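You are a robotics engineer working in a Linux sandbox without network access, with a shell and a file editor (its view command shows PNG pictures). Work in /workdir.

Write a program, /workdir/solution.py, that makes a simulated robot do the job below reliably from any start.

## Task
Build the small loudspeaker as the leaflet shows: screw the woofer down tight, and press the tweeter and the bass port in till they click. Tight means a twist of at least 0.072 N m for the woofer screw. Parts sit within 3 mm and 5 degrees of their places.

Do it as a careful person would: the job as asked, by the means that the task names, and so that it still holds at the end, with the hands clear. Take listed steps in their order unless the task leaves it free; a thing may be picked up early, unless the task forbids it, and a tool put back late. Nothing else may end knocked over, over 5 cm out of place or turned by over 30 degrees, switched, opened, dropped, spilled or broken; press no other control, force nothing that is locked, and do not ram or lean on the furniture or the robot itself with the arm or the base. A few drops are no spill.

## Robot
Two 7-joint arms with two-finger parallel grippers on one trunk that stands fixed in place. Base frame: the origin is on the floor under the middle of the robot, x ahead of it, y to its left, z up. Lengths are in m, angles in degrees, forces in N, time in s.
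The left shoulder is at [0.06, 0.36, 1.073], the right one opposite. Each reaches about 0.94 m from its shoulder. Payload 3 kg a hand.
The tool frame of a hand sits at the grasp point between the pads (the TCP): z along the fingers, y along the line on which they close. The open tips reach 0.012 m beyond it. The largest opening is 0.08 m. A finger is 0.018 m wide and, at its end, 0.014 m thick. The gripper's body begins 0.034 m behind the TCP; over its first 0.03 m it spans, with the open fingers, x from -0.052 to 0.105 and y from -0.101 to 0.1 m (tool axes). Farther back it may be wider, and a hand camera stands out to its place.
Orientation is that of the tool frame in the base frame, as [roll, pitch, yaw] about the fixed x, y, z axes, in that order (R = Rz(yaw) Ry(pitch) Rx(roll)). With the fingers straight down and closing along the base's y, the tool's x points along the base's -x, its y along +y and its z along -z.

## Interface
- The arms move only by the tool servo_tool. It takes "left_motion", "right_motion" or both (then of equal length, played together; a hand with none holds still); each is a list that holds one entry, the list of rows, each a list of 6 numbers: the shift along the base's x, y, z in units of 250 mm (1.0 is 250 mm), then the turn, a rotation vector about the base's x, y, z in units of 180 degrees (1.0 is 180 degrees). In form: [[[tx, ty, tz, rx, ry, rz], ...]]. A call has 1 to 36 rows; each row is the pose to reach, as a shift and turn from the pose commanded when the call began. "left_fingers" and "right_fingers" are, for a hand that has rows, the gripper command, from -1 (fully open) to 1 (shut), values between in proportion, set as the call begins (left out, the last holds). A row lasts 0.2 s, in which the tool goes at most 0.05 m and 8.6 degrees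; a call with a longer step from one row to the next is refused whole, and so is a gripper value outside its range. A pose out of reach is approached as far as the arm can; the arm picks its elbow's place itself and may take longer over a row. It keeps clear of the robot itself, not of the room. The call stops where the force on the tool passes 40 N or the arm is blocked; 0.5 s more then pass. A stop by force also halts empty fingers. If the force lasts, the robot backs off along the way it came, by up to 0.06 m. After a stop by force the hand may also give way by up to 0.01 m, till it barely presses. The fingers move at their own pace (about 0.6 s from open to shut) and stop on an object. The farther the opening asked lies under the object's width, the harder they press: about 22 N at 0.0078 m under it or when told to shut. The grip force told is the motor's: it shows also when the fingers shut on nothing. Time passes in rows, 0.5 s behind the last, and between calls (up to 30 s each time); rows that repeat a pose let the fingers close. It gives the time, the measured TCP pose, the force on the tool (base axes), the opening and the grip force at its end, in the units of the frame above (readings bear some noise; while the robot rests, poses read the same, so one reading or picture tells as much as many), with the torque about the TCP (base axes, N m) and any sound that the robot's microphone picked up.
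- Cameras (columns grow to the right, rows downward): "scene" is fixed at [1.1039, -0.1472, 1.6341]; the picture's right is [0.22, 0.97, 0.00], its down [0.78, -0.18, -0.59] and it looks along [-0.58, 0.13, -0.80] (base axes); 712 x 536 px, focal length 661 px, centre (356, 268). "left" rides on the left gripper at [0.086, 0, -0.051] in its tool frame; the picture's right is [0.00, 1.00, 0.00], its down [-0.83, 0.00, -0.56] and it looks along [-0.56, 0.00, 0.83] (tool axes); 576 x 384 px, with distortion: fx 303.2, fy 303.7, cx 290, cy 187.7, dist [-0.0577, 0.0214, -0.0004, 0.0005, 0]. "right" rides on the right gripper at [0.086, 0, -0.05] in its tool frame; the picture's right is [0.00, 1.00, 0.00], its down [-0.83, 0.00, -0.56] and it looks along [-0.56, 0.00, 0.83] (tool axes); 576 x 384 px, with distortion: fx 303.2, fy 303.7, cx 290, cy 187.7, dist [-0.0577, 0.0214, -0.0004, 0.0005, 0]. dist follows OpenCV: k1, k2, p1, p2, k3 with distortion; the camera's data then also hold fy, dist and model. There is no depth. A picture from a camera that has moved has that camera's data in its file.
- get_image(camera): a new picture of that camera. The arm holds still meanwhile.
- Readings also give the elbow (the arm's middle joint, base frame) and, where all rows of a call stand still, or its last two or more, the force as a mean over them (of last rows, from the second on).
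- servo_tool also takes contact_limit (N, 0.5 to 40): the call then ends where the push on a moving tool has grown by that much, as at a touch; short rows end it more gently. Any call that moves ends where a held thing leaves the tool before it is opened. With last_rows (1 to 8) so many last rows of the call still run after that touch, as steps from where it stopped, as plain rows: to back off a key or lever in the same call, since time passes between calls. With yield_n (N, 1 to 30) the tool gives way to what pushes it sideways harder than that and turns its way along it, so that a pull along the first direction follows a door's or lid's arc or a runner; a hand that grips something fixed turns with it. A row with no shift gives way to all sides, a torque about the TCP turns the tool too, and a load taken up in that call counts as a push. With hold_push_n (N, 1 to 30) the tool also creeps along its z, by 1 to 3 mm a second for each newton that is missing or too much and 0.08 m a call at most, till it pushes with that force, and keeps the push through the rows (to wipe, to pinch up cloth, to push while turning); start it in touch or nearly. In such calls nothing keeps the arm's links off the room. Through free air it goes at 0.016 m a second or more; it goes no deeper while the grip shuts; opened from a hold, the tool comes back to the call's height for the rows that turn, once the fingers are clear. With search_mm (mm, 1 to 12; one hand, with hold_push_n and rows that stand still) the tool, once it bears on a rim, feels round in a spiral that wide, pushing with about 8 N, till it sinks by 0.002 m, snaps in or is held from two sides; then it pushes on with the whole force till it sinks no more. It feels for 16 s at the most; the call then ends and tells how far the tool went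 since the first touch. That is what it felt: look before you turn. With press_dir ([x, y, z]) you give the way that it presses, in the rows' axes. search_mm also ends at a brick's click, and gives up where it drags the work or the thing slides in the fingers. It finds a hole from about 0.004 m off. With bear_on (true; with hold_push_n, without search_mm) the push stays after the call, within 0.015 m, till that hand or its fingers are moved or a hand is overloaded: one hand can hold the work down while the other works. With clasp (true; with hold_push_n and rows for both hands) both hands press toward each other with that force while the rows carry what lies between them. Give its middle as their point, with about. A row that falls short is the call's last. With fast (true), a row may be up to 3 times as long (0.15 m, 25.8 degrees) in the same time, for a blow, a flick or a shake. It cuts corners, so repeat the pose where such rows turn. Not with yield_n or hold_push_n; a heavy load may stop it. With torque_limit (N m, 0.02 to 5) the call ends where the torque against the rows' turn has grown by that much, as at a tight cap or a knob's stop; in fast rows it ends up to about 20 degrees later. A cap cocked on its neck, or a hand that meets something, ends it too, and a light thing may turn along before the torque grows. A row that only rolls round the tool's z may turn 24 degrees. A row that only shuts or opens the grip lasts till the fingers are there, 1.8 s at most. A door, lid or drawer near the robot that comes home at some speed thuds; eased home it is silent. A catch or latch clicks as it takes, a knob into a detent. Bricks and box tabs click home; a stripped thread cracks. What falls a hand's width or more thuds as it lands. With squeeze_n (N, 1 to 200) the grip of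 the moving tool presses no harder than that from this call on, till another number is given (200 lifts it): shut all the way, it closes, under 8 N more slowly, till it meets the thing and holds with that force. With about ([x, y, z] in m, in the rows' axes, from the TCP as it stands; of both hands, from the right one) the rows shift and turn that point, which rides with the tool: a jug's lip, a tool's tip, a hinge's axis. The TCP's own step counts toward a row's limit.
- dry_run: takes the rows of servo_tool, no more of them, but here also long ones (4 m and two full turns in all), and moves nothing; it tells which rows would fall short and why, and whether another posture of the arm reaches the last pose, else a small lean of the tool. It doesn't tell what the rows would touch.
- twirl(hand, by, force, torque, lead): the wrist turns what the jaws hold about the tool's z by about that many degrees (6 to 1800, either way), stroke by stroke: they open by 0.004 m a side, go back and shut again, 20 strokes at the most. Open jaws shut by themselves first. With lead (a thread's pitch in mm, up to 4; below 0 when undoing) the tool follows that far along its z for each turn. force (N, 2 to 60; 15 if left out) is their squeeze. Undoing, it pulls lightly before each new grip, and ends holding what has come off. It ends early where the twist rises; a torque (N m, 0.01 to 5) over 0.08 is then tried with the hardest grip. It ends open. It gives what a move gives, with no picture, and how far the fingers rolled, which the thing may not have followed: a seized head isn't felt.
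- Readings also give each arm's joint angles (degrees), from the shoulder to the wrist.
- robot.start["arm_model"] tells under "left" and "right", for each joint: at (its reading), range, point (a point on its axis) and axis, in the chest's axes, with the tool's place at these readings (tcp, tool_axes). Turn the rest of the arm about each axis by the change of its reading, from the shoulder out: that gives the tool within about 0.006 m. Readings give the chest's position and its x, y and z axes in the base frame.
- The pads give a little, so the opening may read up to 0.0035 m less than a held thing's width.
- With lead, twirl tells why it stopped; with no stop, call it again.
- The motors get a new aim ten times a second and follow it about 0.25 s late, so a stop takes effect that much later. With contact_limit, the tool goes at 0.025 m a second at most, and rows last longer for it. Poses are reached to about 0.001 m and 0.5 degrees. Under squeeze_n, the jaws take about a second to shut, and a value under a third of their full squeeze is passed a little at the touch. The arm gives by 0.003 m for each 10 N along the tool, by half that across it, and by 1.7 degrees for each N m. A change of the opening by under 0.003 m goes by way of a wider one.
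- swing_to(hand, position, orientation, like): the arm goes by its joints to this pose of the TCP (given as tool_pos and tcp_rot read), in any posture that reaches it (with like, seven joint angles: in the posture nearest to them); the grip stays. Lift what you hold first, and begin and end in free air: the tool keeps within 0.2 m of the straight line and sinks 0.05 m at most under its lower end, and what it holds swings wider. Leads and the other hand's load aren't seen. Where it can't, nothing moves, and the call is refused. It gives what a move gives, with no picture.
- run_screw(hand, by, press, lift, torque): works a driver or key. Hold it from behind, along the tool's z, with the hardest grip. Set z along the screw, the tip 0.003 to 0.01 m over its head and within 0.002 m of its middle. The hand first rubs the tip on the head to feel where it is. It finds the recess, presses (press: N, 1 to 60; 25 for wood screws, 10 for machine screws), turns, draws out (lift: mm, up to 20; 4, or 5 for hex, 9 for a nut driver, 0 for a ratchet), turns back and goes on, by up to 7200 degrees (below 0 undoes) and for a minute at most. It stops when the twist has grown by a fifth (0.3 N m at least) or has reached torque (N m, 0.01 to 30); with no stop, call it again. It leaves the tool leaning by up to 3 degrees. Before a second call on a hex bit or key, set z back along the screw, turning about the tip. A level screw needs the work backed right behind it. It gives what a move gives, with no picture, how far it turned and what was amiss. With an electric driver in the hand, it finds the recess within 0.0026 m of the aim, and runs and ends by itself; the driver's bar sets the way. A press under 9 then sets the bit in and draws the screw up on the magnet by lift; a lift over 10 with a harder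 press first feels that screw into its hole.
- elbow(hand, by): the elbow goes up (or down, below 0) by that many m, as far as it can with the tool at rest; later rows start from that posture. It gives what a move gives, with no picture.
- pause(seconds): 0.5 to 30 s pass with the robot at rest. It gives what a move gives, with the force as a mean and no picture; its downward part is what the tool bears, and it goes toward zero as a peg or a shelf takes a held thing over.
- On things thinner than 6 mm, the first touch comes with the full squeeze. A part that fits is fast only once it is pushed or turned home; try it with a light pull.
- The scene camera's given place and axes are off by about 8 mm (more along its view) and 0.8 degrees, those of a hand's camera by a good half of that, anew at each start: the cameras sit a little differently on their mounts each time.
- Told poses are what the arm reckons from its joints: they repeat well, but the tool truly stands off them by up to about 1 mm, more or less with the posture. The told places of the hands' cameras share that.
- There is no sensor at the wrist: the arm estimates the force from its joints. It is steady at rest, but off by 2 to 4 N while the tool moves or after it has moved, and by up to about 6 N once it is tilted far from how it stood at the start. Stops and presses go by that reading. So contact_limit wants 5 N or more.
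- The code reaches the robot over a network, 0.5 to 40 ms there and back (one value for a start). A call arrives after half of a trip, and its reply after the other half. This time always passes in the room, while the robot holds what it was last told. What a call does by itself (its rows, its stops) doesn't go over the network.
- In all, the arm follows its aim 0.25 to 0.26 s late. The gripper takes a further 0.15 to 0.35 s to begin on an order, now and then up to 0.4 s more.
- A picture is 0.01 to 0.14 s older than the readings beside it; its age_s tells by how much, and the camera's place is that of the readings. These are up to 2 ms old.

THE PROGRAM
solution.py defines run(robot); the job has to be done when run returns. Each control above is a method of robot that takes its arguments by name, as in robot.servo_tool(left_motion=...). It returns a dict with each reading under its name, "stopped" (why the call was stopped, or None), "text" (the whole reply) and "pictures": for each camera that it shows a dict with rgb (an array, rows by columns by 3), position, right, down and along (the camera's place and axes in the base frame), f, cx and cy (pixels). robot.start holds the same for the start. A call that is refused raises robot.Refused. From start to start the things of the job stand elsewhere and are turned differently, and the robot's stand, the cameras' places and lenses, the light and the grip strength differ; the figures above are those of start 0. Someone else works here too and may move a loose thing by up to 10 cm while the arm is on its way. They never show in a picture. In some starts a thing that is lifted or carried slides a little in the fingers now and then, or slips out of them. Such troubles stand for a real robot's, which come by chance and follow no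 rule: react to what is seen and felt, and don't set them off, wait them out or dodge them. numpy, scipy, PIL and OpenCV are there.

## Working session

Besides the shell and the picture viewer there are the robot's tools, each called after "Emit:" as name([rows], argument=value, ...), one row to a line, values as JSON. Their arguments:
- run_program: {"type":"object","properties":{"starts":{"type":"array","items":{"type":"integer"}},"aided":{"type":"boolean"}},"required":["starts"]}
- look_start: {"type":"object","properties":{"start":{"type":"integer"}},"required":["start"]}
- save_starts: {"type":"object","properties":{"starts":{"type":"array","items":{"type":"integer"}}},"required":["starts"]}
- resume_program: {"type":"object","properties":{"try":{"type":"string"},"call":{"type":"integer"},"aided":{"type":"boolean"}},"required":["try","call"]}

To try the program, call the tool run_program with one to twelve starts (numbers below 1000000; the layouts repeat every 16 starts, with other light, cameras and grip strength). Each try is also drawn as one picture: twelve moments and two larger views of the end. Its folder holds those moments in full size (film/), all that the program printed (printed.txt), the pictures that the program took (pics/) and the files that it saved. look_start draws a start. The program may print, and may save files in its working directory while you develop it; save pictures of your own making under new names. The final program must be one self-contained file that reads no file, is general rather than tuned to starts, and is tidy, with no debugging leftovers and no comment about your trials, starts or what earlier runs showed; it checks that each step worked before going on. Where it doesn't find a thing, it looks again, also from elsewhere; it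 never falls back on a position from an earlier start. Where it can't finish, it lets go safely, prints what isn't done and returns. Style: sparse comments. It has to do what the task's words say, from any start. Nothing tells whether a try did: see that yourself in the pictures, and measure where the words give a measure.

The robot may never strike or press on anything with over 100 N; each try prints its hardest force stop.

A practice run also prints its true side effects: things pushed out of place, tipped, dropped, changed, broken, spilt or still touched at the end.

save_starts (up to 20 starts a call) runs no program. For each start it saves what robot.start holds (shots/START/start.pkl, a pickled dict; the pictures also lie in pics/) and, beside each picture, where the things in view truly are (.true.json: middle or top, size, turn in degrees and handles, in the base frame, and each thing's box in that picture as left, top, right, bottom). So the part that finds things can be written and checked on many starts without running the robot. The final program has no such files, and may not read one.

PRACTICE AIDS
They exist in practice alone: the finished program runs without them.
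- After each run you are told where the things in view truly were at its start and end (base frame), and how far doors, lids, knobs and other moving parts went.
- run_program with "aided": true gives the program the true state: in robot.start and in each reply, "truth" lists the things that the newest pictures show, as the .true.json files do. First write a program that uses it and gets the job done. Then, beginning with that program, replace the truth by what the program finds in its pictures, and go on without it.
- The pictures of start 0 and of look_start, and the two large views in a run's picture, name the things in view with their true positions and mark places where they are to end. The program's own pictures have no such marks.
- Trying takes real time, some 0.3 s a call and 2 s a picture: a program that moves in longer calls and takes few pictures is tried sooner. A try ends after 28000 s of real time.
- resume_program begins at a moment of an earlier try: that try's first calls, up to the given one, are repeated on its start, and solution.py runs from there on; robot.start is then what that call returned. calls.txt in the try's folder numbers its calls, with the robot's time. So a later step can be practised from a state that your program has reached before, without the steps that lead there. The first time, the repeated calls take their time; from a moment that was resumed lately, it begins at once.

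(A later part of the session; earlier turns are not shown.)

```bash
cd /workdir && cat src/d2_fitting.py; cat dev/harness.py; cat dev/fumble.py; cat dev/res.py; cat dev/lg.sh; cat dev/ed.py; ls runs | tail -20
```

```text
# ---------------------------------------------------------------- fitting models to pictures

REACH = np.arange(-12, 13)
SURE, FAIR, LIKELY, FAINT = 0.45, 0.35, 0.28, 0.23


class View:
    """A picture of a hand's camera; mount is the shared estimate of how that camera sits off its told place."""

    def __init__(self, picture, mount, fingers):
        self.mount, self.fingers = mount, fingers
        self.told = np.array(picture['position'], float)
        self.told_axes = Rotation.from_matrix(np.array([picture[key] for key in ('right', 'down', 'along')]).T)
        self.focal = np.array([picture['f'], picture.get('fy', picture['f'])])
        self.middle = np.array([picture['cx'], picture['cy']])
        self.lens = picture.get('dist', np.zeros(5))
        self.rgb = cv2.GaussianBlur(picture['rgb'].astype(np.float32), (0, 0), 0.7)
        self.grey = self.rgb.mean(2)
        self.size = np.array(self.grey.shape[::-1])
        self.level = cv2.GaussianBlur(self.grey, (0, 0), 4) + 10
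        self.slopes = np.dstack([cv2.Scharr(channel, -1, *way) / 32 for way in ((1, 0), (0, 1))
                                 for channel in (self.grey, self.rgb[..., 0] - self.rgb[..., 2])])
        speck = cv2.cornerMinEigenVal(np.log(self.grey + 10), 5)
        warmth = (self.rgb[..., 0] - self.rgb[..., 2]) / (self.grey + 20)
        self.tones = np.dstack([np.log(self.grey + 10), warmth, np.sqrt(speck.clip(0))])
        self.settle()

    def settle(self):
        self.eye = self.told + self.told_axes.apply(self.mount[:3])
        self.axes = (self.told_axes * Rotation.from_rotvec(self.mount[3:])).as_matrix()

    def pixels(self, points):
        x, y, z = np.moveaxis((points - self.eye) @ self.axes, -1, 0)
        x, y = x / z.clip(MM), y / z.clip(MM)
        r = np.minimum(x * x + y * y, 4)
        k1, k2, p1, p2, k3 = self.lens
        scale = 1 + r * (k1 + r * (k2 + r * k3)) + 2 * p1 * y + 2 * p2 * x
        return np.stack([x * scale + p2 * r, y * scale + p1 * r], -1) * self.focal + self.middle

    def shows(self, pixels, margin=3):
        return ((pixels > margin) & (pixels < self.size - 1 - margin)).all(-1)

    def mask(self, things, level=TABLE):
        """Nil where the fingers show, or parts of the things that rise above a level; one elsewhere."""
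        mask = np.ones(self.grey.shape, np.float32)
        for thing in things + self.fingers:
            for solid in SOLIDS[thing.kind]:
                points = thing.world(solid.surface())
                points = points[((points - self.eye) @ self.axes)[:, 2] > 0.25 * length(points - self.eye)]
                if len(points) and points[:, 2].max() > level + 4 * MM:
                    cv2.fillConvexPoly(mask, cv2.convexHull(np.int32(self.pixels(points).round())), 0)
        return cv2.erode(mask, np.ones((7, 7)))

    def cast(self, things, rays):
        """Depth, paint and a number for the face that each ray meets first."""
        depths, paints, faces = np.full(len(rays), np.inf), np.full(len(rays), GREY), np.full(len(rays), -1)
        for number, thing in enumerate(things + self.fingers):
            look = LOOKS[thing.kind]
            to = centre(thing) - self.eye
            near = np.flatnonzero(to @ to - (rays @ to) ** 2 < look.radius ** 2)
            if len(near):
                depth, face = look.cast((self.eye - thing.p) @ thing.R, rays[near] @ thing.R)
                first = depth < depths[near]
                near, face = near[first], face[first]
                depths[near], paints[near], faces[near] = depth[first], look.paints[face], face + 100 * number
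        return depths, paints, faces


def sample(image, pixels):
    return cv2.remap(image, pixels.astype(np.float32), None, cv2.INTER_LINEAR)


class Edges:
    """The edges that a thing should show in a view, among other things."""

    def __init__(self, view, thing, others, every=1):
        points, ways = LOOKS[thing.kind].contours((view.eye - thing.p) @ thing.R)
        points, ways = thing.world(points[::every]), ways[::every] @ thing.R.T
        keep = view.shows(view.pixels(points))
        points, ways = points[keep], ways[keep]
        far = length(points - view.eye)
        rays = (points - view.eye) / far[:, None]
        aside = np.cross(ways, rays)
        aside /= length(aside)[:, None]
        depths, paints, faces = (part.reshape(2, -1) for part in view.cast(
            [thing, *others], np.vstack([rays - 4e-4 * aside, rays + 4e-4 * aside])))
        metal = (paints == METAL).any(0)
        contrast = (COLOURS[paints[1]] - COLOURS[paints[0]]) * [1, 1.5]
        keep = (np.where(metal, faces[0] != faces[1], length(contrast) > 0.2) & (paints != FINGER).all(0)
                & (np.abs(depths.min(0) - far) < 4 * MM))
        self.view, self.points, self.metal = view, points[keep], metal[keep]
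        self.contrast = contrast[keep] / length(contrast[keep])[:, None].clip(1e-9)
        self.at = view.pixels(self.points)
        self.rates = (view.pixels(self.points[:, None] + 1e-5 * np.eye(3)) - self.at[:, None]) / 1e-5
        across = np.einsum('nk,nkj->nj', ways[keep], self.rates)[:, ::-1] * [1, -1]
        sign = np.sign(np.einsum('nk,nkj,nj->n', aside[keep], self.rates, across))
        self.across = across * (sign / length(across))[:, None]

    def __len__(self):
        return len(self.points)

    def answers(self, pixels):
        """How clearly the picture shows each edge at some pixels (edges, pixels, 2)."""
        slopes = sample(self.view.slopes, pixels) / sample(self.view.level, self.at[:, None]).clip(10)[..., None]
        u, v = self.across.T[..., None, None].astype(np.float32)
        across, along = slopes[..., :2] * u + slopes[..., 2:] * v, slopes[..., :2] * v - slopes[..., 2:] * u
        contrast = np.where(self.metal[:, None], [1, 0], self.contrast)[:, None]
        across, along = (across * contrast).sum(2), (along * contrast).sum(2)
        return np.where(self.metal[:, None], np.abs(across), across) - 0.7 * np.abs(along)

    def peaks(self):
        """Where (px) and how clearly the picture has edges like these nearby."""
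        answers = self.answers(self.at[:, None] + REACH[:, None] * self.across[:, None])
        before, at, after = answers[:, :-2], answers[:, 1:-1], answers[:, 2:]
        peak = (at > before) & (at >= after)
        return REACH[1:-1] + peak * 0.5 * (after - before) / (2 * at - before - after).clip(1e-9), peak * clearness(at)

    def pulls(self, p, R):
        """Pixels that the edges move for a shift along and a turn about the axes of a frame, and for a swelling."""
        pull = np.einsum('nkj,nj->nk', self.rates, self.across)
        return np.c_[pull @ R, np.cross(self.points - p, pull) @ R, ((self.points - p) * pull).sum(1)]


def clearness(answers):
    square = answers.clip(0) ** 2
    return square / (square + 0.04 ** 2)


def settle(pulls, offsets, strengths, spread, start, widths):
    """The change that best lays edges on their peaks, given its expected spread round start; and each edge's match."""
    change = np.zeros(len(spread))
    scaled = pulls * spread
    for width in widths:
        shares = strengths * np.exp(-0.5 * ((offsets - (pulls @ change)[:, None]) / width) ** 2)
        shares /= shares.sum(1, keepdims=True) + 0.1
        weights = 0.2 / max(width, 1) ** 2
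        change = start + spread * np.linalg.solve(
            scaled.T @ (scaled * shares.sum(1)[:, None]) * weights + np.eye(len(spread)),
            scaled.T @ (shares * (offsets - (pulls @ start)[:, None])).sum(1) * weights)
    return change, (strengths * np.exp(-0.5 * (offsets - (pulls @ change)[:, None]) ** 2)).max(1)


def nudged(thing, change, p, R):
    spin = Rotation.from_rotvec(R @ change[3:]).as_matrix()
    return Thing(thing.kind, p + R @ change[:3] + spin @ (thing.p - p), spin @ thing.R)


def spread_of(*mm_and_degrees):
    return np.array(mm_and_degrees) * np.repeat([MM, np.pi / 180], 3)


def refine(thing, views, others, spread, frame=None, width=3):
    """The pose near a thing's that fits the views best, and the share of its edges that show there.

    Its size is left a little free, since the model's own errors would else be taken for distance."""
    look = LOOKS[thing.kind]
    p, R = frame or (centre(thing), np.eye(3))
    total = np.zeros(6)
    for widths in (np.geomspace(width, 1.2, 8), np.geomspace(1.5, 0.8, 4)):
        edges = [each for each in (Edges(view, nudged(thing, total, p, R), others) for view in views) if len(each)]
        if not edges:
            return 0.0, thing
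        offsets, strengths = np.concatenate([each.peaks() for each in edges], 1)
        change, match = settle(np.vstack([each.pulls(p + R @ total[:3], R) for each in edges]), offsets, strengths,
                               np.r_[spread, 0.4 * MM / look.radius], np.r_[-total, 0], widths)
        total += change[:6]
    return match.sum() / (len(match) + 10), nudged(thing, total, p, R)


def slide(thing, views, others, changes, frame=None, every=1):
    """The best of some small changes of a thing's pose, and the share of its edges that show there."""
    p, R = frame or (thing.p, np.eye(3))
    total, count = np.zeros(len(changes)), 10
    for view in views:
        edges = Edges(view, thing, others, every)
        if len(edges):
            moves = np.concatenate([np.tile(R.T, (len(edges), 1, 1)), np.cross(R.T, (edges.points - p)[:, None])], 1)
            total += clearness(edges.answers(edges.at[:, None] + changes @ (moves @ edges.rates))).sum(0)
            count += len(edges)
    return total.max() / count, nudged(thing, changes[total.argmax()], p, R)


def changes_of(x=(0,), y=(0,), z=(0,), roll=(0,), pitch=(0,), yaw=(0,)):
    return spread_of(1, 1, 1, 1, 1, 1) * grid(x, y, z, roll, pitch, yaw)


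def span(reach, step=1.0):
    return np.arange(-round(reach / step), round(reach / step) + 1) * step


def best(fits, margin=0.0):
    """The best of some (share, thing) pairs; the first has a lead."""
    fits = list(fits)
    return fits[np.argmax([share + margin * (i == 0) for i, (share, _) in enumerate(fits)])]


def track(thing, views, others, spread, changes, frame=None):
    """Fits a thing where it is expected, or after one of the changes if that is clearly better."""
    starts = thing, slide(thing, views, others, changes, frame, 1 + len(LOOKS[thing.kind].edges) // 300)[1]
    return best([refine(start, views, others, spread, frame) for start in starts], 0.06)


def pitched(thing, angle, frame):
    return nudged(thing, spread_of(0, 0, 0, 0, angle, 0), *frame)


def refit(thing, views, others, frame):
    """Fits a held thing anew; frame is the tool's, moved to where the pads pinch it."""
    step = np.degrees(0.6 * MM / max(length(thing.p - frame[0]), 0.02))
    spread = spread_of(1, 0.5, 2, 2, 2, 1)
    changes = changes_of(z=range(-2, 6), roll=span(4 * step, step), pitch=span(max(6 * step, 4), step))
    fit = track(thing, views, others, spread, changes, frame)
    if fit[0] > (SURE if thing.kind == 'driver' else 0.55):
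        return fit
    changes = changes_of(x=span(4.5, 1.5), z=np.arange(-3, 13, 1.5), pitch=span(5, 2 * step))
    return best([fit] + [track(pitched(thing, angle, frame), views, others, spread, changes, frame)
                         for angle in span(30, 10)], 0.1)


def refit_screw(screw, views, others, frame):
    """A screw has few edges, so every tilt is tried; it counts less the farther it is from the last."""
    shifts = dict(y=span(0.5, 0.5), z=np.arange(-3, 6, 0.4))
    starts = [screw, slide(screw, views, others, changes_of(**shifts), frame)[1]] + [
        slide(pitched(screw, angle, frame), views, others, changes_of(roll=span(12, 3), **shifts), frame)[1]
        for angle in span(90, 6)]
    fits = [refine(start, views, others, spread_of(0.4, 0.4, 0.5, 1, 1, 1), frame, 2) for start in starts]
    return max(fits, key=lambda fit: fit[0] - min(0.006 * length(turn_between(screw.R, fit[1].R)), 0.1)
               - 0.01 * length(fit[1].within(screw.p, screw.R).p) / MM)


def fit_mount(mount, cabinet, views, others, reach):
    """Fits a camera's mount to its views of the cabinet, which may be off by reach (mm)."""
    spread = np.r_[spread_of(20, 20, 0, 0, 0, 5), spread_of(4, 4, 8, 0.5, 0.5, 0.5)]
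    start = np.r_[np.zeros(6), -mount]
    shifts = changes_of(span(reach, reach / 4), span(reach, reach / 4), span(reach, reach / 2))
    rows, misses = [np.eye(12)], [np.zeros(12)]
    for view in views:
        view.settle()
        seen = slide(cabinet, [view], others, shifts, every=3)[1]
        share, seen = refine(seen, [view], others, spread_of(5, 5, 5, 0.5, 0.5, 2))
        if share > SURE:
            edges = Edges(view, seen, others)
            miss = ((edges.at - view.pixels(cabinet.world((edges.points - seen.p) @ seen.R))) * edges.across).sum(1)
            pulls = np.c_[edges.pulls(cabinet.p, np.eye(3))[:, :6], -edges.pulls(view.eye, view.axes)[:, :6]]
            rows.append(0.15 * pulls * spread)
            misses.append(0.15 * (miss - pulls @ start))
    mount += (start + spread * np.linalg.lstsq(np.vstack(rows), np.concatenate(misses), rcond=None)[0])[6:]
    for view in views:
        view.settle()


import pickle, sys, traceback, copy
np.set_printoptions(precision=1, suppress=True, linewidth=200)
KIND={'loudspeaker cabinet':'cabinet','woofer':'woofer','tweeter':'tweeter','bass port':'port','woofer screw':'screw','yellow screwdriver block':'stand','woofer screw block':'block','electric cross screwdriver':'driver'}
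MID={'cabinet':.05,'woofer':.023,'tweeter':.0125,'port':.0325,'screw':.01,'stand':.035,'block':.012,'driver':.153}
class Recorder:
    def __init__(s,robot): s._r=robot; s.start=robot.start; s.Refused=robot.Refused; s.n=0; s.k=0; s.job=None; s.truth=[]
    def __getattr__(s,name):
        f=getattr(s._r,name)
        def call(**kw):
            o=f(**kw); s.k+=1; s.truth=o.get('truth') or s.truth
            fr=sys._getframe(1); names=[]
            while fr and fr.f_code.co_name not in('run','advance'): names.append(fr.f_code.co_name); fr=fr.f_back
            tag='<'.join(n for n in names if n not in('servo','view','build','<lambda>','wrapped','attempt','go','view_among'))
            extra=[x[:150] for x in o['text'].split('\n') if x.startswith(('heard','stopped','row','left hand','right hand')) or 'short' in x]
            extra=['touch' if 'as much as was asked' in x else x for x in extra]
            side=kw.get('hand') or ('left' if 'left_motion' in kw else 'right')
            if name=='get_image':
                s.n+=1; j=s.job
                pickle.dump({'pic':o['pictures'][kw['camera']],'side':kw['camera'],'tag':tag,'call':s.k,'last':{k:v for k,v in {**j.readings,**o}.items() if k not in('pictures','arm_model')},'state':state(j)},open('p%03d.pkl'%s.n,'wb'))
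                LOG.write('%d pic %d %s %s\n'%(s.k,s.n,kw['camera'],tag))
            else: LOG.write('%d t%s %s %s %s %s w%s F%s q%s %s\n'%(s.k,o['t'],side[0],tag,o[side+'_tool_pos'],o[side+'_tcp_rot'],o[side+'_grip_width'],o[side+'_wrist_force'],[round(x) for x in o[side+'_joint angles']],extra or ''))
            if set(extra)-{'touch','heard: snap'}: print('  call',s.k,tag[:30],[x[:90] for x in extra])
            LOG.flush()
            return o
        return call
def flat(t): return t and (t.kind,t.p.copy(),t.R.copy())
def state(j):
    b=j.bench; ix=lambda S:sorted(SEATS.index(x) for x in S)
    return dict(things=[flat(t) for t in b.things],filled=ix(b.filled),fast=ix(b.fast),tried=ix(j.tried),corners=b.corners,floor=b.floor,held=[flat(a.held) for a in j.arms],pinch=[a.pinch for a in j.arms],
        mounts=[a.mount.copy() for a in j.arms],homes={k:flat(t) for k,t in j.homes.items()},flags={k:getattr(j,k) for k in('calibrated','failures','mapped','checked','checks')})
def restore(j,d):
    b=j.bench; T=lambda t:t and Thing(*t); b.things=[T(t) for t in d['things']]; b.corners,b.floor=d['corners'],d['floor']
    b.filled,b.fast,j.tried=({SEATS[i] for i in d[k]} for k in('filled','fast','tried')); j.homes={k:T(t) for k,t in d['homes'].items()}
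    for a,h,p,m in zip(j.arms,d['held'],d['pinch'],d['mounts']): a.held,a.pinch=T(h),p; a.mount[:]=m
    for k,v in d['flags'].items(): setattr(j,k,v)
def err(t):
    c=[x for x in REC.truth if KIND.get(x['name'])==t.kind]
    if not c: return '%s at %s tilt %.0f'%(t.kind,t.p*1000,t.tilt)
    m=t.world([0,0,MID[t.kind]]); x=min(c,key=lambda x:length(np.array(x['centre'])-m)); per={'woofer':90,'driver':180}.get(t.kind,180)
    return '%s err %s yaw %.1f tilt %.1f/%s'%(t.kind,(m-x['centre'])*1000,(t.yaw-x['yaw']+per/2)%per-per/2,t.tilt,x.get('tilt',0))
def note(*a): LOG.write('   # '+' '.join(map(str,a))+'\n'); LOG.flush()
def spy(owner,name,after):
    f=getattr(owner,name) if owner else globals()[name]
    def wrapped(*a,**k):
        try: r=f(*a,**k)
        except Exception as e: note(name,'raised',repr(e),'last share %.2f'%SH[0]); raise
        after(r,*a); return r
    if owner: setattr(owner,name,wrapped)
    else: globals()[name]=wrapped
SH=[0]
def keep(r,*a): SH[0]=r[0]
def setup(robot):
    global LOG,REC
    LOG=open('log.txt','w'); REC=Recorder(robot); job=REC.job=Job(REC)
    spy(None,'refine',keep); spy(None,'track',keep)
    spy(Bench,'locate',lambda r,b,v,t,*h:note('locate %.2f'%SH[0],err(t)))
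    spy(Arm,'see_gripped',lambda r,a,*x:note('gripped %.2f'%SH[0],err(a.load),'hand',a.pose[3:]))
    spy(Arm,'see_held',lambda r,a,*x:note('held %.2f'%SH[0],err(a.load)))
    spy(Bench,'in_seat',lambda r,b,s,v:note('in_seat %.2f'%r[0],err(r[1]),'off',(r[1].p-b.rider(s).p)*1000,'%.1f'%r[1].within(b.rider(s).p,b.rider(s).R).yaw))
    spy(Bench,'map_parts',lambda r,b,*a:note('map',[(t.kind,(t.p[:2]*1000).round().tolist()) for t in b.things],'doubts',[(round(s,2),t.kind,(t.p*1000).round().tolist(),round(t.tilt)) for s,t in b.doubts]))
    spy(Bench,'search_part',lambda r,b,k,v,*a:note('search',k,len(v),[(round(s,2),(t.p*1000).round().tolist(),round(t.tilt)) for s,t in r[:6]]))
    g0=Arm.gauge
    def gauge(a,spot):
        b=a.held.p.copy(); r=g0(a,spot); note('gauge %.1f'%((a.held.p-b)@(b-EYE)/length(b-EYE)*1000),r); return r
    Arm.gauge=gauge
    spy(Handler,'way_to_place',lambda r,*a:note('place',r))
    spy(Job,'run_down',lambda r,j,a,h:note('run_down',r,'sunk %.1f'%((h[2]-a.load.p[2])*1000)))
    def attempt(self,action,*a):
        try: action(*a); return True
        except Exception as e:
            print('Setback:',repr(e),'call',REC.k,'pic',REC.n,[f.name for f in traceback.extract_tb(e.__traceback__) if f.name not in('wrapped','<lambda>')][2:]); note('SETBACK',repr(e),traceback.format_exc() if not isinstance(e,Trouble) else '')
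            if globals().get('STOP_AFTER') is not None and self.failures>=STOP_AFTER: self.failures=99
            return False
    Job.attempt=attempt
    return job
def run(robot):
    job=setup(robot); job.build(); print('calls',REC.k,'t',job.readings['t'])
def resumed(robot,run,pic):
    d=pickle.load(open('/workdir/runs/%s/p%03d.pkl'%(run,pic),'rb')); n=int(run.split('start')[1])
    st=pickle.load(open('/workdir/shots/%d/start.pkl'%n,'rb'))
    for k in('arm_model','chest position'): robot.start.setdefault(k,st[k])
    job=setup(robot); job.readings.update(robot.pause(seconds=.5)); restore(job,d['state']); return job

def fumble(job,plan,only):
    """plan: kind -> how many takes are spoilt; only: words of the steps to do"""
    steps=Job.steps; Job.steps=lambda s:[x for x in steps(s) if any(w in x[0] for w in only)]
    take=Handler.take; rng=np.random.default_rng(int(abs(REC.start['left_tool_pos'][0])*1e4)+globals().get('SEED',0))
    def spoilt(self,t,g=None):
        if not plan.get(t.kind) or not t.upright: return take(self,t,g)
        plan[t.kind]-=1
        if globals().get('DROP') and t.kind!='driver':
            arm=take(self,t); up=shifted(arm.pose,UP*(.9-arm.pose[2])); over=up.copy(); u=rng.uniform(0,.9); over[:2]=(1-u)*up[:2]+u*self.bench.one('cabinet').p[:2]
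            self.travel(arm,over); arm.held=None; arm.fingers(min(.08,arm.opening+.02))
        elif t.kind=='screw':
            g=grip_for(t); arm,pose=self.approach(t,self.ways_to_take(t,count=6),g); arm.move(pose,step=.01)
            y=axes(pose)[:,1]*rng.choice([-1,1]); arm.move(shifted(pose,y*.011),shifted(pose,y*.014+UP*.03),step=.004)
        else:
            arm=take(self,t); arm.rise(.03); a=rng.uniform(0,6.28); p=arm.pose+[0,0,0,0,35*np.cos(a),25*np.sin(a)]
            if t.kind=='driver': arm.rise(.06); p=arm.pose+[-.02,-.03,0,0,0,0]
            arm.move(p); arm.held=None; arm.fingers(min(.08,arm.opening+.02))
        raise Trouble('FUMBLED')
    Handler.take=spoilt
def run(robot):
    job=setup(robot); fumble(job,dict(PLAN),ONLY); job.build(); print('calls',REC.k,'t',job.readings['t'])

def run(robot):
    import glob
    t=robot.start['t']; run,pic=next((r,p) for r,p in CASES if abs(pickle.load(open('/workdir/runs/%s/p%03d.pkl'%(r,p),'rb'))['last']['t']-t)<.6)
    job=resumed(robot,run,pic); job.mapped=False; job.failures=1
    for a in job.arms: a.yaw=a.pose[3]
    steps=Job.steps; Job.steps=lambda s:[x for x in steps(s) if any(w in x[0] for w in ONLY)]
    job.build(); print('calls',REC.k,'t',job.readings['t'])
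#!/bin/bash
# lg.sh run from to [extra grep -v pattern]: compact log between calls
awk -v a=$2 -v b=$3 '{ if ($1 ~ /^[0-9]+$/) k=$1; if (k>=a && k<=b) print }' /workdir/runs/$1/log.txt | grep -v "view_about\|close_views\|sink<\|# search\|# map" | grep -v "${4:-NOTHING}" | sed 's/np.float64//g; s/<follow_route//; s/<fetch<fit//; s/<spoilt//; s/ t[0-9.]* / /; s/ F\[[^]]*\]//; s/<travel//; s/<insert<fit//; s/, /,/g' | cut -c1-${W:-150}
def sub(path, old, new):
    path='/workdir/src/'+path; s=open(path).read(); assert s.count(old)==1, (path, s.count(old), old); open(path,'w').write(s.replace(old,new))
def between(path, a, b, new):
    path='/workdir/src/'+path; s=open(path).read(); assert s.count(a)==1,(path,a); i=s.index(a); j=s.index(b,i); open(path,'w').write(s[:i]+new+s[j:])
A,B,D1,D2,D3,D4,E,F='a_geometry.py b_planning.py d1_looks.py d2_fitting.py d3_search.py d4_bench.py e_arm.py f_job.py'.split()
054_start5
054_start6
054_start7
055_start4
055_start9
056_start0
056_start3
056_start4
056_start9
057_start0
057_start3
057_start4
057_start6
057_start8
057_start9
058_start10
058_start11
058_start12
058_start13
058_start5
```

```bash
cd /workdir && cat runs/058_start13/printed.txt | cut -c1-200 | head -40; grep -n "search port\|# map" runs/058_start13/log.txt | sed 's/np.float64//g' | cut -c1-420 | tail -24; cat dev/s1.py dev/l1.py dev/cv.py; cat dev/mcs.sh; cat dev/mc.py | head -60
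```

```text
Setback: Trouble('FUMBLED') call 71 pic 25 ['fit', 'fetch', 'spoilt']
Setback: NoWay('no way to place the woofer') call 111 pic 38 ['fit', 'way_to_place']
  call 193 fingers<spoilt<fetch<fit ['heard: thud']
Setback: Trouble('FUMBLED') call 193 pic 61 ['fit', 'fetch', 'spoilt']
  call 232 fingers<spoilt<make_room<fetch ['heard: thud']
Setback: Trouble('FUMBLED') call 232 pic 74 ['fit', 'fetch', 'make_room', 'spoilt']
Setback: Trouble('the cabinet is not where it was seen') call 308 pic 98 ['fit', 'insert', 'aim', 'locate']
  call 357 retreat<travel<reach<close_vie ['right hand out of reach, approached as far as the arm can: row 16 (row 16: the arm would m']
Setback: Trouble('the port is not in sight') call 416 pic 126 ['fit', 'fetch', 'one']
Setback: Trouble('the port is not in sight') call 457 pic 143 ['fit', 'fetch', 'one']
Setback: Trouble('the port is not in sight') call 503 pic 160 ['fit', 'fetch', 'one']
Setback: Trouble('the port is not in sight') call 554 pic 179 ['fit', 'fetch', 'one']
  call 606 retreat<travel<reach<close_vie ['left hand out of reach, approached as far as the arm can: row 25 (row 25: the arm is stret']
Setback: Trouble('the port is not in sight') call 625 pic 204 ['fit', 'fetch', 'one']
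Not done: set the bass port in; press the bass port home.
calls 627 t 1436.1
251:   # map [('cabinet', [555.0, 60.0]), ('leaflet', [562.0, 353.0]), ('stand', [734.0, 189.0]), ('driver', [733.0, 187.0]), ('block', [717.0, 72.0]), ('rack', [938.0, 86.0]), ('hand driver', [657.0, -27.0]), ('wall', [0.0, 599.0]), ('port', [433.0, 112.0]), ('screw', [791.0, 107.0]), ('screw', [644.0, 215.0]), ('screw', [350.0, 62.0]), ('screw', [455.0, 175.0])] doubts [((0.23), 'tweeter', [599.0, 190.0, 730.0], 0)
295:   # search port 9 [((0.54), [480.0, 83.0, 730.0], 0), ((0.16), [605.0, 182.0, 730.0], 0), ((0.07), [557.0, 175.0, 730.0], 0), ((0.06), [373.0, 343.0, 730.0], 0)]
298:   # map [('cabinet', [555.0, 60.0]), ('leaflet', [561.0, 353.0]), ('stand', [734.0, 189.0]), ('driver', [733.0, 187.0]), ('block', [716.0, 72.0]), ('rack', [938.0, 87.0]), ('hand driver', [657.0, -27.0]), ('wall', [0.0, 599.0]), ('tweeter', [590.0, 192.0])] doubts [((0.54), 'port', [480.0, 83.0, 730.0], 0), ((0.51), 'screw', [791.0, 108.0, 730.0], 0), ((0.49), 'screw', [645.0, 215.0, 730.0], 0), ((0.46), 'screw'
304:   # search port 2 [((0.18), [474.0, 82.0, 795.0], 180)]
386:   # search port 9 [((0.46), [416.0, 57.0, 730.0], 0), ((0.11), [427.0, 159.0, 730.0], 0), ((0.08), [337.0, 162.0, 730.0], 0)]
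388:   # map [('cabinet', [498.0, 58.0]), ('leaflet', [563.0, 352.0]), ('stand', [734.0, 189.0]), ('driver', [733.0, 187.0]), ('block', [716.0, 72.0]), ('rack', [938.0, 87.0]), ('hand driver', [657.0, -27.0]), ('wall', [0.0, 598.0])] doubts [((0.46), 'port', [416.0, 57.0, 730.0], 0), ((0.7), 'screw', [454.0, 177.0, 730.0], 0), ((0.51), 'screw', [791.0, 108.0, 730.0], 0), ((0.44), 'screw', [644.0, 215.0, 730.0], 0), (
397:   # search port 2 [((0.3), [416.0, 56.0, 730.0], 0)]
507:   # search port 9 [((0.39), [417.0, 58.0, 730.0], 0), ((0.22), [453.0, 165.0, 743.0], 85), ((0.19), [531.0, 0.0, 830.0], 0), ((0.11), [751.0, 238.0, 730.0], 0), ((0.11), [468.0, 77.0, 895.0], 180), ((0.0), [484.0, 179.0, 795.0], 180)]
509:   # map [('cabinet', [498.0, 58.0]), ('leaflet', [563.0, 352.0]), ('stand', [734.0, 189.0]), ('driver', [733.0, 187.0]), ('block', [716.0, 72.0]), ('rack', [938.0, 87.0]), ('hand driver', [657.0, -27.0]), ('wall', [0.0, 598.0]), ('screw', [454.0, 177.0]), ('screw', [791.0, 108.0]), ('screw', [645.0, 215.0])] doubts [((0.39), 'port', [417.0, 58.0, 730.0], 0), ((0.22), 'port', [453.0, 165.0, 743.0], 85), ((0.19), 
514:   # search port 2 [((0.32), [416.0, 56.0, 730.0], 0)]
521:   # search port 2 [((0.18), [453.0, 167.0, 740.0], 78)]
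526:   # search port 2 [((0.14), [531.0, -1.0, 830.0], 0)]
555:   # search port 9 [((0.51), [416.0, 57.0, 730.0], 0), ((0.1), [886.0, -32.0, 730.0], 0), ((0.07), [425.0, 151.0, 730.0], 0), ((0.04), [793.0, -54.0, 730.0], 0)]
557:   # map [('cabinet', [498.0, 58.0]), ('leaflet', [561.0, 353.0]), ('stand', [734.0, 189.0]), ('driver', [734.0, 188.0]), ('block', [716.0, 72.0]), ('rack', [938.0, 87.0]), ('hand driver', [657.0, -27.0]), ('wall', [0.0, 599.0]), ('screw', [454.0, 176.0])] doubts [((0.51), 'port', [416.0, 57.0, 730.0], 0), ((0.46), 'screw', [791.0, 108.0, 730.0], 0), ((0.44), 'screw', [644.0, 215.0, 730.0], 0), ((0.41), 'screw', 
563:   # search port 2 [((0.31), [416.0, 56.0, 730.0], 0)]
606:   # search port 9 [((0.46), [416.0, 57.0, 730.0], 0), ((0.12), [463.0, 181.0, 730.0], 0), ((0.11), [427.0, 160.0, 730.0], 0), ((0.07), [367.0, 353.0, 730.0], 0), ((0.04), [748.0, 237.0, 730.0], 0)]
608:   # map [('cabinet', [498.0, 58.0]), ('leaflet', [563.0, 352.0]), ('stand', [734.0, 189.0]), ('driver', [733.0, 188.0]), ('block', [716.0, 72.0]), ('rack', [938.0, 87.0]), ('hand driver', [657.0, -26.0]), ('wall', [0.0, 598.0])] doubts [((0.46), 'port', [416.0, 57.0, 730.0], 0), ((0.69), 'screw', [454.0, 177.0, 730.0], 0), ((0.52), 'screw', [791.0, 108.0, 730.0], 0), ((0.48), 'screw', [644.0, 216.0, 730.0], 0), 
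613:   # search port 2 [((0.32), [416.0, 56.0, 730.0], 0)]
662:   # search port 9 [((0.37), [417.0, 58.0, 730.0], 0), ((0.23), [453.0, 165.0, 743.0], 85), ((0.2), [531.0, -0.0, 830.0], 0), ((0.19), [717.0, 251.0, 743.0], 85), ((0.15), [468.0, 73.0, 895.0], 180), ((0.1), [516.0, 46.0, 895.0], 180)]
664:   # map [('cabinet', [498.0, 58.0]), ('leaflet', [563.0, 352.0]), ('stand', [734.0, 189.0]), ('driver', [733.0, 187.0]), ('block', [716.0, 72.0]), ('rack', [938.0, 87.0]), ('hand driver', [657.0, -27.0]), ('wall', [0.0, 598.0])] doubts [((0.37), 'port', [417.0, 58.0, 730.0], 0), ((0.23), 'port', [453.0, 165.0, 743.0], 85), ((0.2), 'port', [531.0, -0.0, 830.0], 0), ((0.19), 'port', [717.0, 251.0, 743.0], 85), ((0
670:   # search port 2 [((0.31), [416.0, 56.0, 730.0], 0)]
678:   # search port 2 [((0.16), [451.0, 168.0, 743.0], 85)]
683:   # search port 2 [((0.13), [530.0, -1.0, 830.0], 0)]
690:   # search port 2 [((0.12), [751.0, 241.0, 795.0], 180)]
from l1 import *
import glob,re
def held_cases(prefs):
    for f in sorted(sum([glob.glob('/workdir/runs/%s*/log.txt'%a) for a in prefs],[])):
        L=open(f).read().split('\n'); run=f.split('/')[3]
        for i,l in enumerate(L):
            m=re.match(r'\d+ pic (\d+) ',l)
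            if m and any(x.startswith('   # held') and 'screw' in x for x in L[i+1:i+3] if x.startswith('   #')) and L[i+1].startswith('   #'): yield run,int(m.group(1))
def load(run,n):
    d=pk(run,n); s=d['state']; m=int(run.split('start')[1])%16
    st=pickle.load(open('/workdir/shots/%d/start.pkl'%m,'rb'))
    class R:
        start=st
        class Refused(Exception): pass
        def get_image(camera): return {'pictures':{camera:d['pic']}}
    j=S.Job(R); j.readings.update(d['last']); b=j.bench; T=lambda t:t and S.Thing(*t)
    b.things=[T(t) for t in s['things']]; b.corners,b.floor=s['corners'],s['floor']; b.filled,b.fast,j.tried=({S.SEATS[i] for i in s[k]} for k in('filled','fast','tried'))
    for a,h,p,m in zip(j.arms,s['held'],s['pinch'],s['mounts']): a.held,a.pinch=T(h),p; a.mount[:]=m
    arm=j.arms[d['side']=='left']; v=arm.view()
    return j,arm,v,[t for t in d['last'].get('truth',[]) if t['name']=='woofer screw']
if __name__=='__main__':
  for n in (47,48,49,50,51,52,54,57,58):
    j,arm,v,T=load('051_start14',n); j.bench.locate([v],j.bench.one('cabinet'),arm.load); O=j.bench.others()
    p,R=arm.frame; L=arm.load; t=min(T,key=lambda t:S.length(np.array(t['centre'])-L.p)); fr=(p+R@arm.pinch,R); out=[]
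    for pitch in range(-60,61,8):
        c=S.nudged(L,S.spread_of(0,0,0,0,pitch,0),*fr)
        c=S.slide(c,[v],O,S.changes_of(z=S.span(3,.5),roll=S.span(12,3)),fr)[1]
        sh,c=S.refine(c,[v],O,S.spread_of(.4,.4,.5,2,1,1),fr,2); out.append('%2d'%(sh*100))
    print(n,'true tilt',t['tilt'],'believed %.0f'%L.tilt,' '.join(out))
from h1 import *
def job_of(run,n):
    d=pk(run,n); st=pickle.load(open('/workdir/shots/%s/start.pkl'%run.split('start')[1],'rb'))
    class R:
        start=st
        class Refused(Exception): pass
    j=S.Job(R); j.readings.update(d['last']); s=d['state']; b=j.bench; T=lambda t:t and S.Thing(*t)
    b.things=[T(t) for t in s['things']]; b.corners,b.floor=s['corners'],s['floor']; b.filled,b.fast,j.tried=({S.SEATS[i] for i in s[k]} for k in('filled','fast','tried'))
    for a,h,p,m in zip(j.arms,s['held'],s['pinch'],s['mounts']): a.held,a.pinch=T(h),p; a.mount[:]=m
    return j,d
if __name__=='__main__':
    j,d=job_of('043_start15',10); t=j.bench.one('port'); print(t.p,t.R[:,2],t.tilt)
    g=S.LOOSE_GRIPS['port']; P,c=S.grasps(t,g); print(len(P)); H=S.posed(S.hand_balls(.08),P); ok=S.clearance(H,[j.bench.table])>.0015; print(ok.sum())
    for o in j.bench.obstacles(t):
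        k=S.clearance(H,[o])>.004; print(o.kind,o.p,(k&ok).sum())
    ok&=S.clearance(H,j.bench.obstacles(t))>.004; print(ok.sum())
# cv.py run pics... : middle of close views with known-thing mask and glints
from s1 import *
from pv import tile
import cv2
ims=[]
for n in map(int,sys.argv[2:]):
    j,arm,v,T=load(sys.argv[1],n); d=pk(sys.argv[1],n); u=(288.,188.)
    if 'grasp' in d['tag'] or 'put_down<' == d['tag'][:9]:
        t=min(T,key=lambda t:S.length(np.array(t['centre'])-arm.pose[:3])); u=tuple(map(float,v.pixels(np.array(t['centre']))))
    g=S.glints(v,[t for t in j.bench.others() if not(t.kind=='screw' and not t.upright)],S.TABLE)
    im=cv2.getRectSubPix(d['pic']['rgb'][...,::-1].copy(),(100,100),u)[::-1,::-1]
    gg=cv2.cvtColor(np.uint8(np.clip(cv2.getRectSubPix(np.float32(g),(100,100),u)*250+90,0,255)),cv2.COLOR_GRAY2BGR)[::-1,::-1]
    im=cv2.resize(np.hstack([im,gg]),None,fx=1.6,fy=1.6,interpolation=cv2.INTER_CUBIC); cv2.putText(im,'%d %s'%(n,d['tag'][:5]),(2,12),0,.45,(0,0,255),1); ims.append(im)
tile(ims,4)
#!/bin/bash
cd /workdir/dev; export OMP_NUM_THREADS=1 OPENBLAS_NUM_THREADS=1
timeout 570 python mc.py $1 $2 0 1 2 3 4 5 6 7 > /tmp/mc1.txt 2>&1 &
timeout 570 python mc.py $1 $2 8 9 10 11 12 13 14 15 > /tmp/mc2.txt 2>&1; wait
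cat /tmp/mc1.txt /tmp/mc2.txt > /tmp/mc.txt; echo ok $(grep -c " ok " /tmp/mc.txt) of $(wc -l < /tmp/mc.txt); grep -v " ok " /tmp/mc.txt | cut -c1-170
# Monte Carlo of fallen parts with the fake robot: mc.py kind count layouts...
import sys,io,contextlib; kind,count=sys.argv[1],int(sys.argv[2]); Ns=[int(a) for a in sys.argv[3:]] or range(16); sys.argv=sys.argv[:1]
import fake; from fake import *
WID={'screw':8,'tweeter':42,'port':36,'woofer':58}
old=Fake.servo_tool
def servo_tool(s,**kw):
    side='left' if 'left_motion' in kw else 'right'
    if kw.get(side+'_fingers')==1:
        f=sys._getframe(3)
        if 'grip' not in f.f_locals:
            kw.pop(side+'_fingers'); s.log.append('comb%s'%s.arm(side).pose[3:5].round().astype(int).tolist()); o=old(s,**kw); o[side+'_grasp_force']=20; return o
        g=f.f_locals['grip']; t=f.f_locals['thing']; kw.pop(side+'_fingers'); o=old(s,**kw); w=(g.width or WID[t.kind])/1000
        if s.arm(side).opening>w+.001: s.log.append(side[0]+':'+t.kind[:4]+('~' if not g.width else '')+str(s.arm(side).pose[3:5].round().astype(int).tolist()).replace(' ',''))
        o[side+'_grip_width']=w; o[side+'_grasp_force']=20; return o
    return old(s,**kw)
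Fake.servo_tool=servo_tool
def case(N,i,rest=1):
    rng=np.random.default_rng(1000*N+i); fake.N=N; W=fake.W=world2(N); r=Fake(N); r.log=[]; j=r.job=S.Job(r); b=j.bench
    b.map_large([],[]); cab=b.one('cabinet'); own=b.all(kind); pick=own[rng.integers(len(own))]
    done={'woofer':[],'screw':['woofer','screw'],'tweeter':['woofer','screw'],'port':['woofer','screw','tweeter']}[kind]
    b.things=[t for t in b.things if t.kind not in done and t is not pick]
    b.filled={s for s in S.SEATS if s.kind in done}
    if kind=='screw': b.filled.remove(S.SCREWS[rng.integers(4)])
    elif kind!='woofer': b.fast=set(b.filled)-{S.WOOFER}
    R=S.RESTS[kind][rest]
    while 1:
        t=S.Thing(kind,np.zeros(3),S.turn(rng.uniform(0,360),R.tilt)); u=rng.uniform(0,1)**2
        t.p[:2]=pick.p[:2]*(1-u)+cab.p[:2]*u+rng.normal(0,.03,2); t.p[2]=S.TABLE-t.world(S.LOOKS[kind].edges[:,:3])[:,2].min()
        if S.clearance(S.as_balls(t.surface()),b.obstacles())>0 and (S.centre(t)[:2]>b.corners[0]).all(): break
    b.things.append(t); j.mapped=j.calibrated=True
    for a in j.arms: j.park(a)
    return j,r,t
if __name__=='__main__':
  for N in Ns:
    for i in range(count):
        j,r,t=case(N,i); t0=time.time(); at=((S.centre(t)-j.bench.one('cabinet').p)[:2]*1000).round().astype(int).tolist(); hd=round(S.heading(t))
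        try:
            with contextlib.redirect_stdout(io.StringIO()):
                j.fit([s for s in S.SEATS if s.kind==kind and s not in j.bench.filled])
            res='ok'
        except S.Trouble as e: res='FAIL %s %s'%(e,[f.name for f in traceback.extract_tb(e.__traceback__)][2:])
        print(N,i,at,hd,res,' '.join(r.log),'%.0fs'%(time.time()-t0),r.worst or '',flush=True)
```

View /workdir/runs/058_start13/film.png

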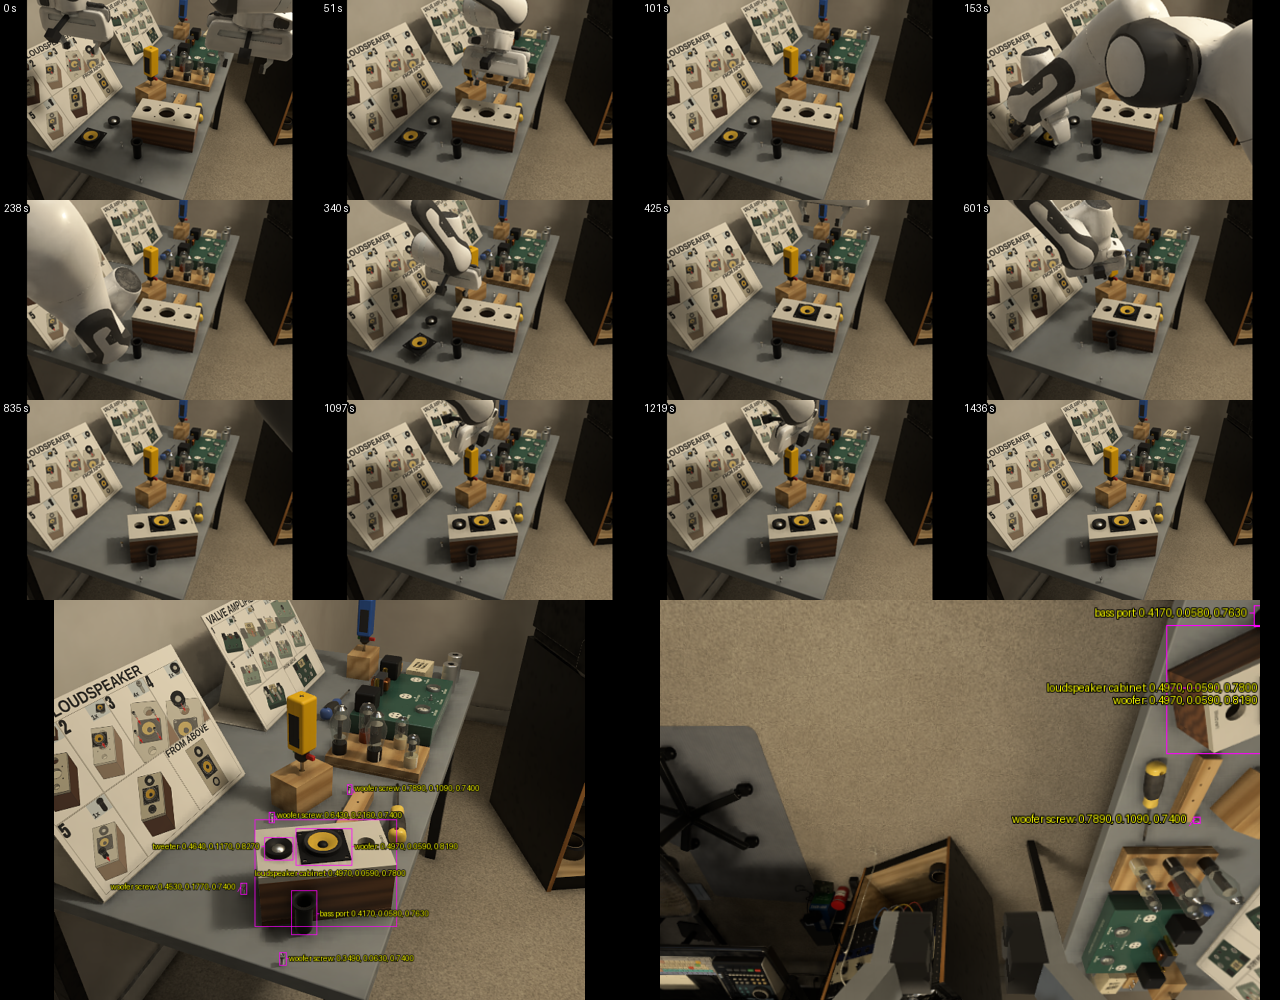

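```bash
cd /workdir && sed -n 386,400p runs/058_start13/log.txt | cut -c1-140; cat dev/h1.py | head -30; cat dev/pv.py | head -30
```

```text
   # search port 9 [(np.float64(0.46), [416.0, 57.0, 730.0], 0), (np.float64(0.11), [427.0, 159.0, 730.0], 0), (np.float64(0.08), [337.0, 16
   # search screw 9 [(np.float64(0.7), [454.0, 177.0, 730.0], 0), (np.float64(0.51), [791.0, 108.0, 730.0], 0), (np.float64(0.44), [644.0, 2
   # map [('cabinet', [498.0, 58.0]), ('leaflet', [563.0, 352.0]), ('stand', [734.0, 189.0]), ('driver', [733.0, 187.0]), ('block', [716.0, 
333 t739.0 l move<follow_route<park<travel<reach<close_views<clear_doubts<look_round [0.5228, 0.2799, 1.2571] [-180.0, -5.7, 156.0] w0.0407 
334 t740.5 l move<follow_route<park<travel<reach<close_views<clear_doubts<look_round [0.4991, 0.3101, 1.29] [-179.8, 0.4, 180.0] w0.0407 F[0
335 t746.4 r move<follow_route<travel<reach<close_views<clear_doubts<look_round [0.4053, -0.0333, 0.9094] [180.0, -11.9, -17.5] w0.0547 F[-1
336 t748.1 r move<follow_route<travel<reach<close_views<clear_doubts<look_round [0.3893, 0.0479, 0.8432] [-179.9, -15.3, 20.1] w0.0547 F[-2.
337 pic 108 right close_views<clear_doubts<look_round
338 t749.1 r move<follow_route<travel<reach<close_views<clear_doubts<look_round [0.3892, 0.0473, 0.8578] [-179.8, -15.2, 19.9] w0.0547 F[-1.
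339 t754.9 r move<follow_route<travel<reach<close_views<clear_doubts<look_round [0.4227, 0.0624, 0.8699] [-180.0, -4.9, -140.0] w0.0547 F[-1
340 pic 109 right close_views<clear_doubts<look_round
   # search port 2 [(np.float64(0.3), [416.0, 56.0, 730.0], 0)]
341 t759.9 r move<follow_route<travel<reach<close_views<clear_doubts<look_round [0.4605, 0.2136, 0.7918] [-179.9, -25.1, -100.2] w0.0547 F[-
342 pic 110 right close_views<clear_doubts<look_round
343 t761.3 r move<follow_route<travel<reach<close_views<clear_doubts<look_round [0.4603, 0.2136, 0.8511] [-179.9, -25.1, -100.2] w0.0547 F[-
from show import *
def scene(d):
    st=d['state']; b=S.Bench(); b.things=[S.Thing(*t) for t in st['things']]; b.filled={S.SEATS[i] for i in st['filled']}; b.fast={S.SEATS[i] for i in st['fast']}; return b
def ov(d,v,t,others,k=5,r=36):
    c=v.pixels(t.world([0,0,.01])[None])[0].astype(int); x0,y0=c[0]-r,max(c[1]-r,0)
    im=d['pic']['rgb'][y0:y0+2*r,x0:x0+2*r][...,::-1]; im=cv2.resize(np.uint8(255*(im/255.)**.7),None,fx=k,fy=k,interpolation=cv2.INTER_CUBIC)
    e=S.Edges(v,t,others); o,s=e.peaks(); m=(s*np.exp(-.5*o**2)).max(1)
    for u,x in zip(e.at,m): cv2.circle(im,tuple(int(c) for c in np.round((u-[x0,y0]+.5)*k-.5)),1,(0,255,0) if x>.4 else (0,0,255),-1)
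    return np.ascontiguousarray(im[::-1,::-1])
if __name__=='__main__':
  ims=[]
  for n in map(int,sys.argv[2:]):
    d=pk(sys.argv[1],n); v,i=mkview(d); b=scene(d); p,R,w=tool(d); h=held_of(d,i); pin=d['state']['pinch'][i]
    fr=p+R@pin,R; O=b.others()
    fits=[S.refine(S.nudged(h,S.spread_of(0,0,0,r,q,0),*fr),[v],O,S.spread_of(1,.5,2,2,2,1),fr) for r in range(-16,17,4) for q in (-6,0,6)]
    print(n,'true tilt',true_screw(d,p)['tilt'],'pinch',pin*1000)
    for s,t in sorted(fits,key=lambda f:-f[0])[:4]:
        w=t.within(p,R); print('   %.2f tilt %.1f'%(s,t.tilt),'tip',w.p*1000,'head',w.world([0,0,.018])*1000)
    ims+=[ov(d,v,h,O),ov(d,v,S.best(fits)[1],O)]
  tile(ims,4,'/tmp/show.png')
import sys,cv2,pickle,numpy as np
# pv.py run cols n[:x0,y0,x1,y1[:scale]] ...  (upright coordinates)
def show(run,cols,specs,out='/tmp/o.png'):
    ims=[]
    for s in specs:
        a=s.split(':'); r=run
        if '/' in a[0]: r,a[0]=a[0].split('/')
        d=pickle.load(open('/workdir/runs/%s/p%03d.pkl'%(r,int(a[0])),'rb')); im=d['pic']['rgb'][...,::-1]
        if d['side']!='scene': im=im[::-1,::-1]
        if len(a)>1 and a[1]: x0,y0,x1,y1=map(int,a[1].split(',')); im=im[y0:y1,x0:x1]
        k=float(a[2]) if len(a)>2 else 1
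        im=cv2.resize(im,None,fx=k,fy=k,interpolation=cv2.INTER_CUBIC); cv2.putText(im,a[0]+d['side'][0],(3,14),0,.5,(0,0,255),1); ims.append(im)
    tile(ims,cols,out)
def tile(ims,cols,out='/tmp/o.png'):
    ims=[np.dstack([i]*3) if i.ndim==2 else i for i in ims]
    H=max(i.shape[0] for i in ims); W=max(i.shape[1] for i in ims)
    M=np.zeros((H*((len(ims)+cols-1)//cols),W*cols,3),np.uint8)
    for k,i in enumerate(ims): M[k//cols*H:k//cols*H+i.shape[0],k%cols*W:k%cols*W+i.shape[1]]=i
    cv2.imwrite(out,M)
if __name__=='__main__': show(sys.argv[1],int(sys.argv[2]),sys.argv[3:])
```

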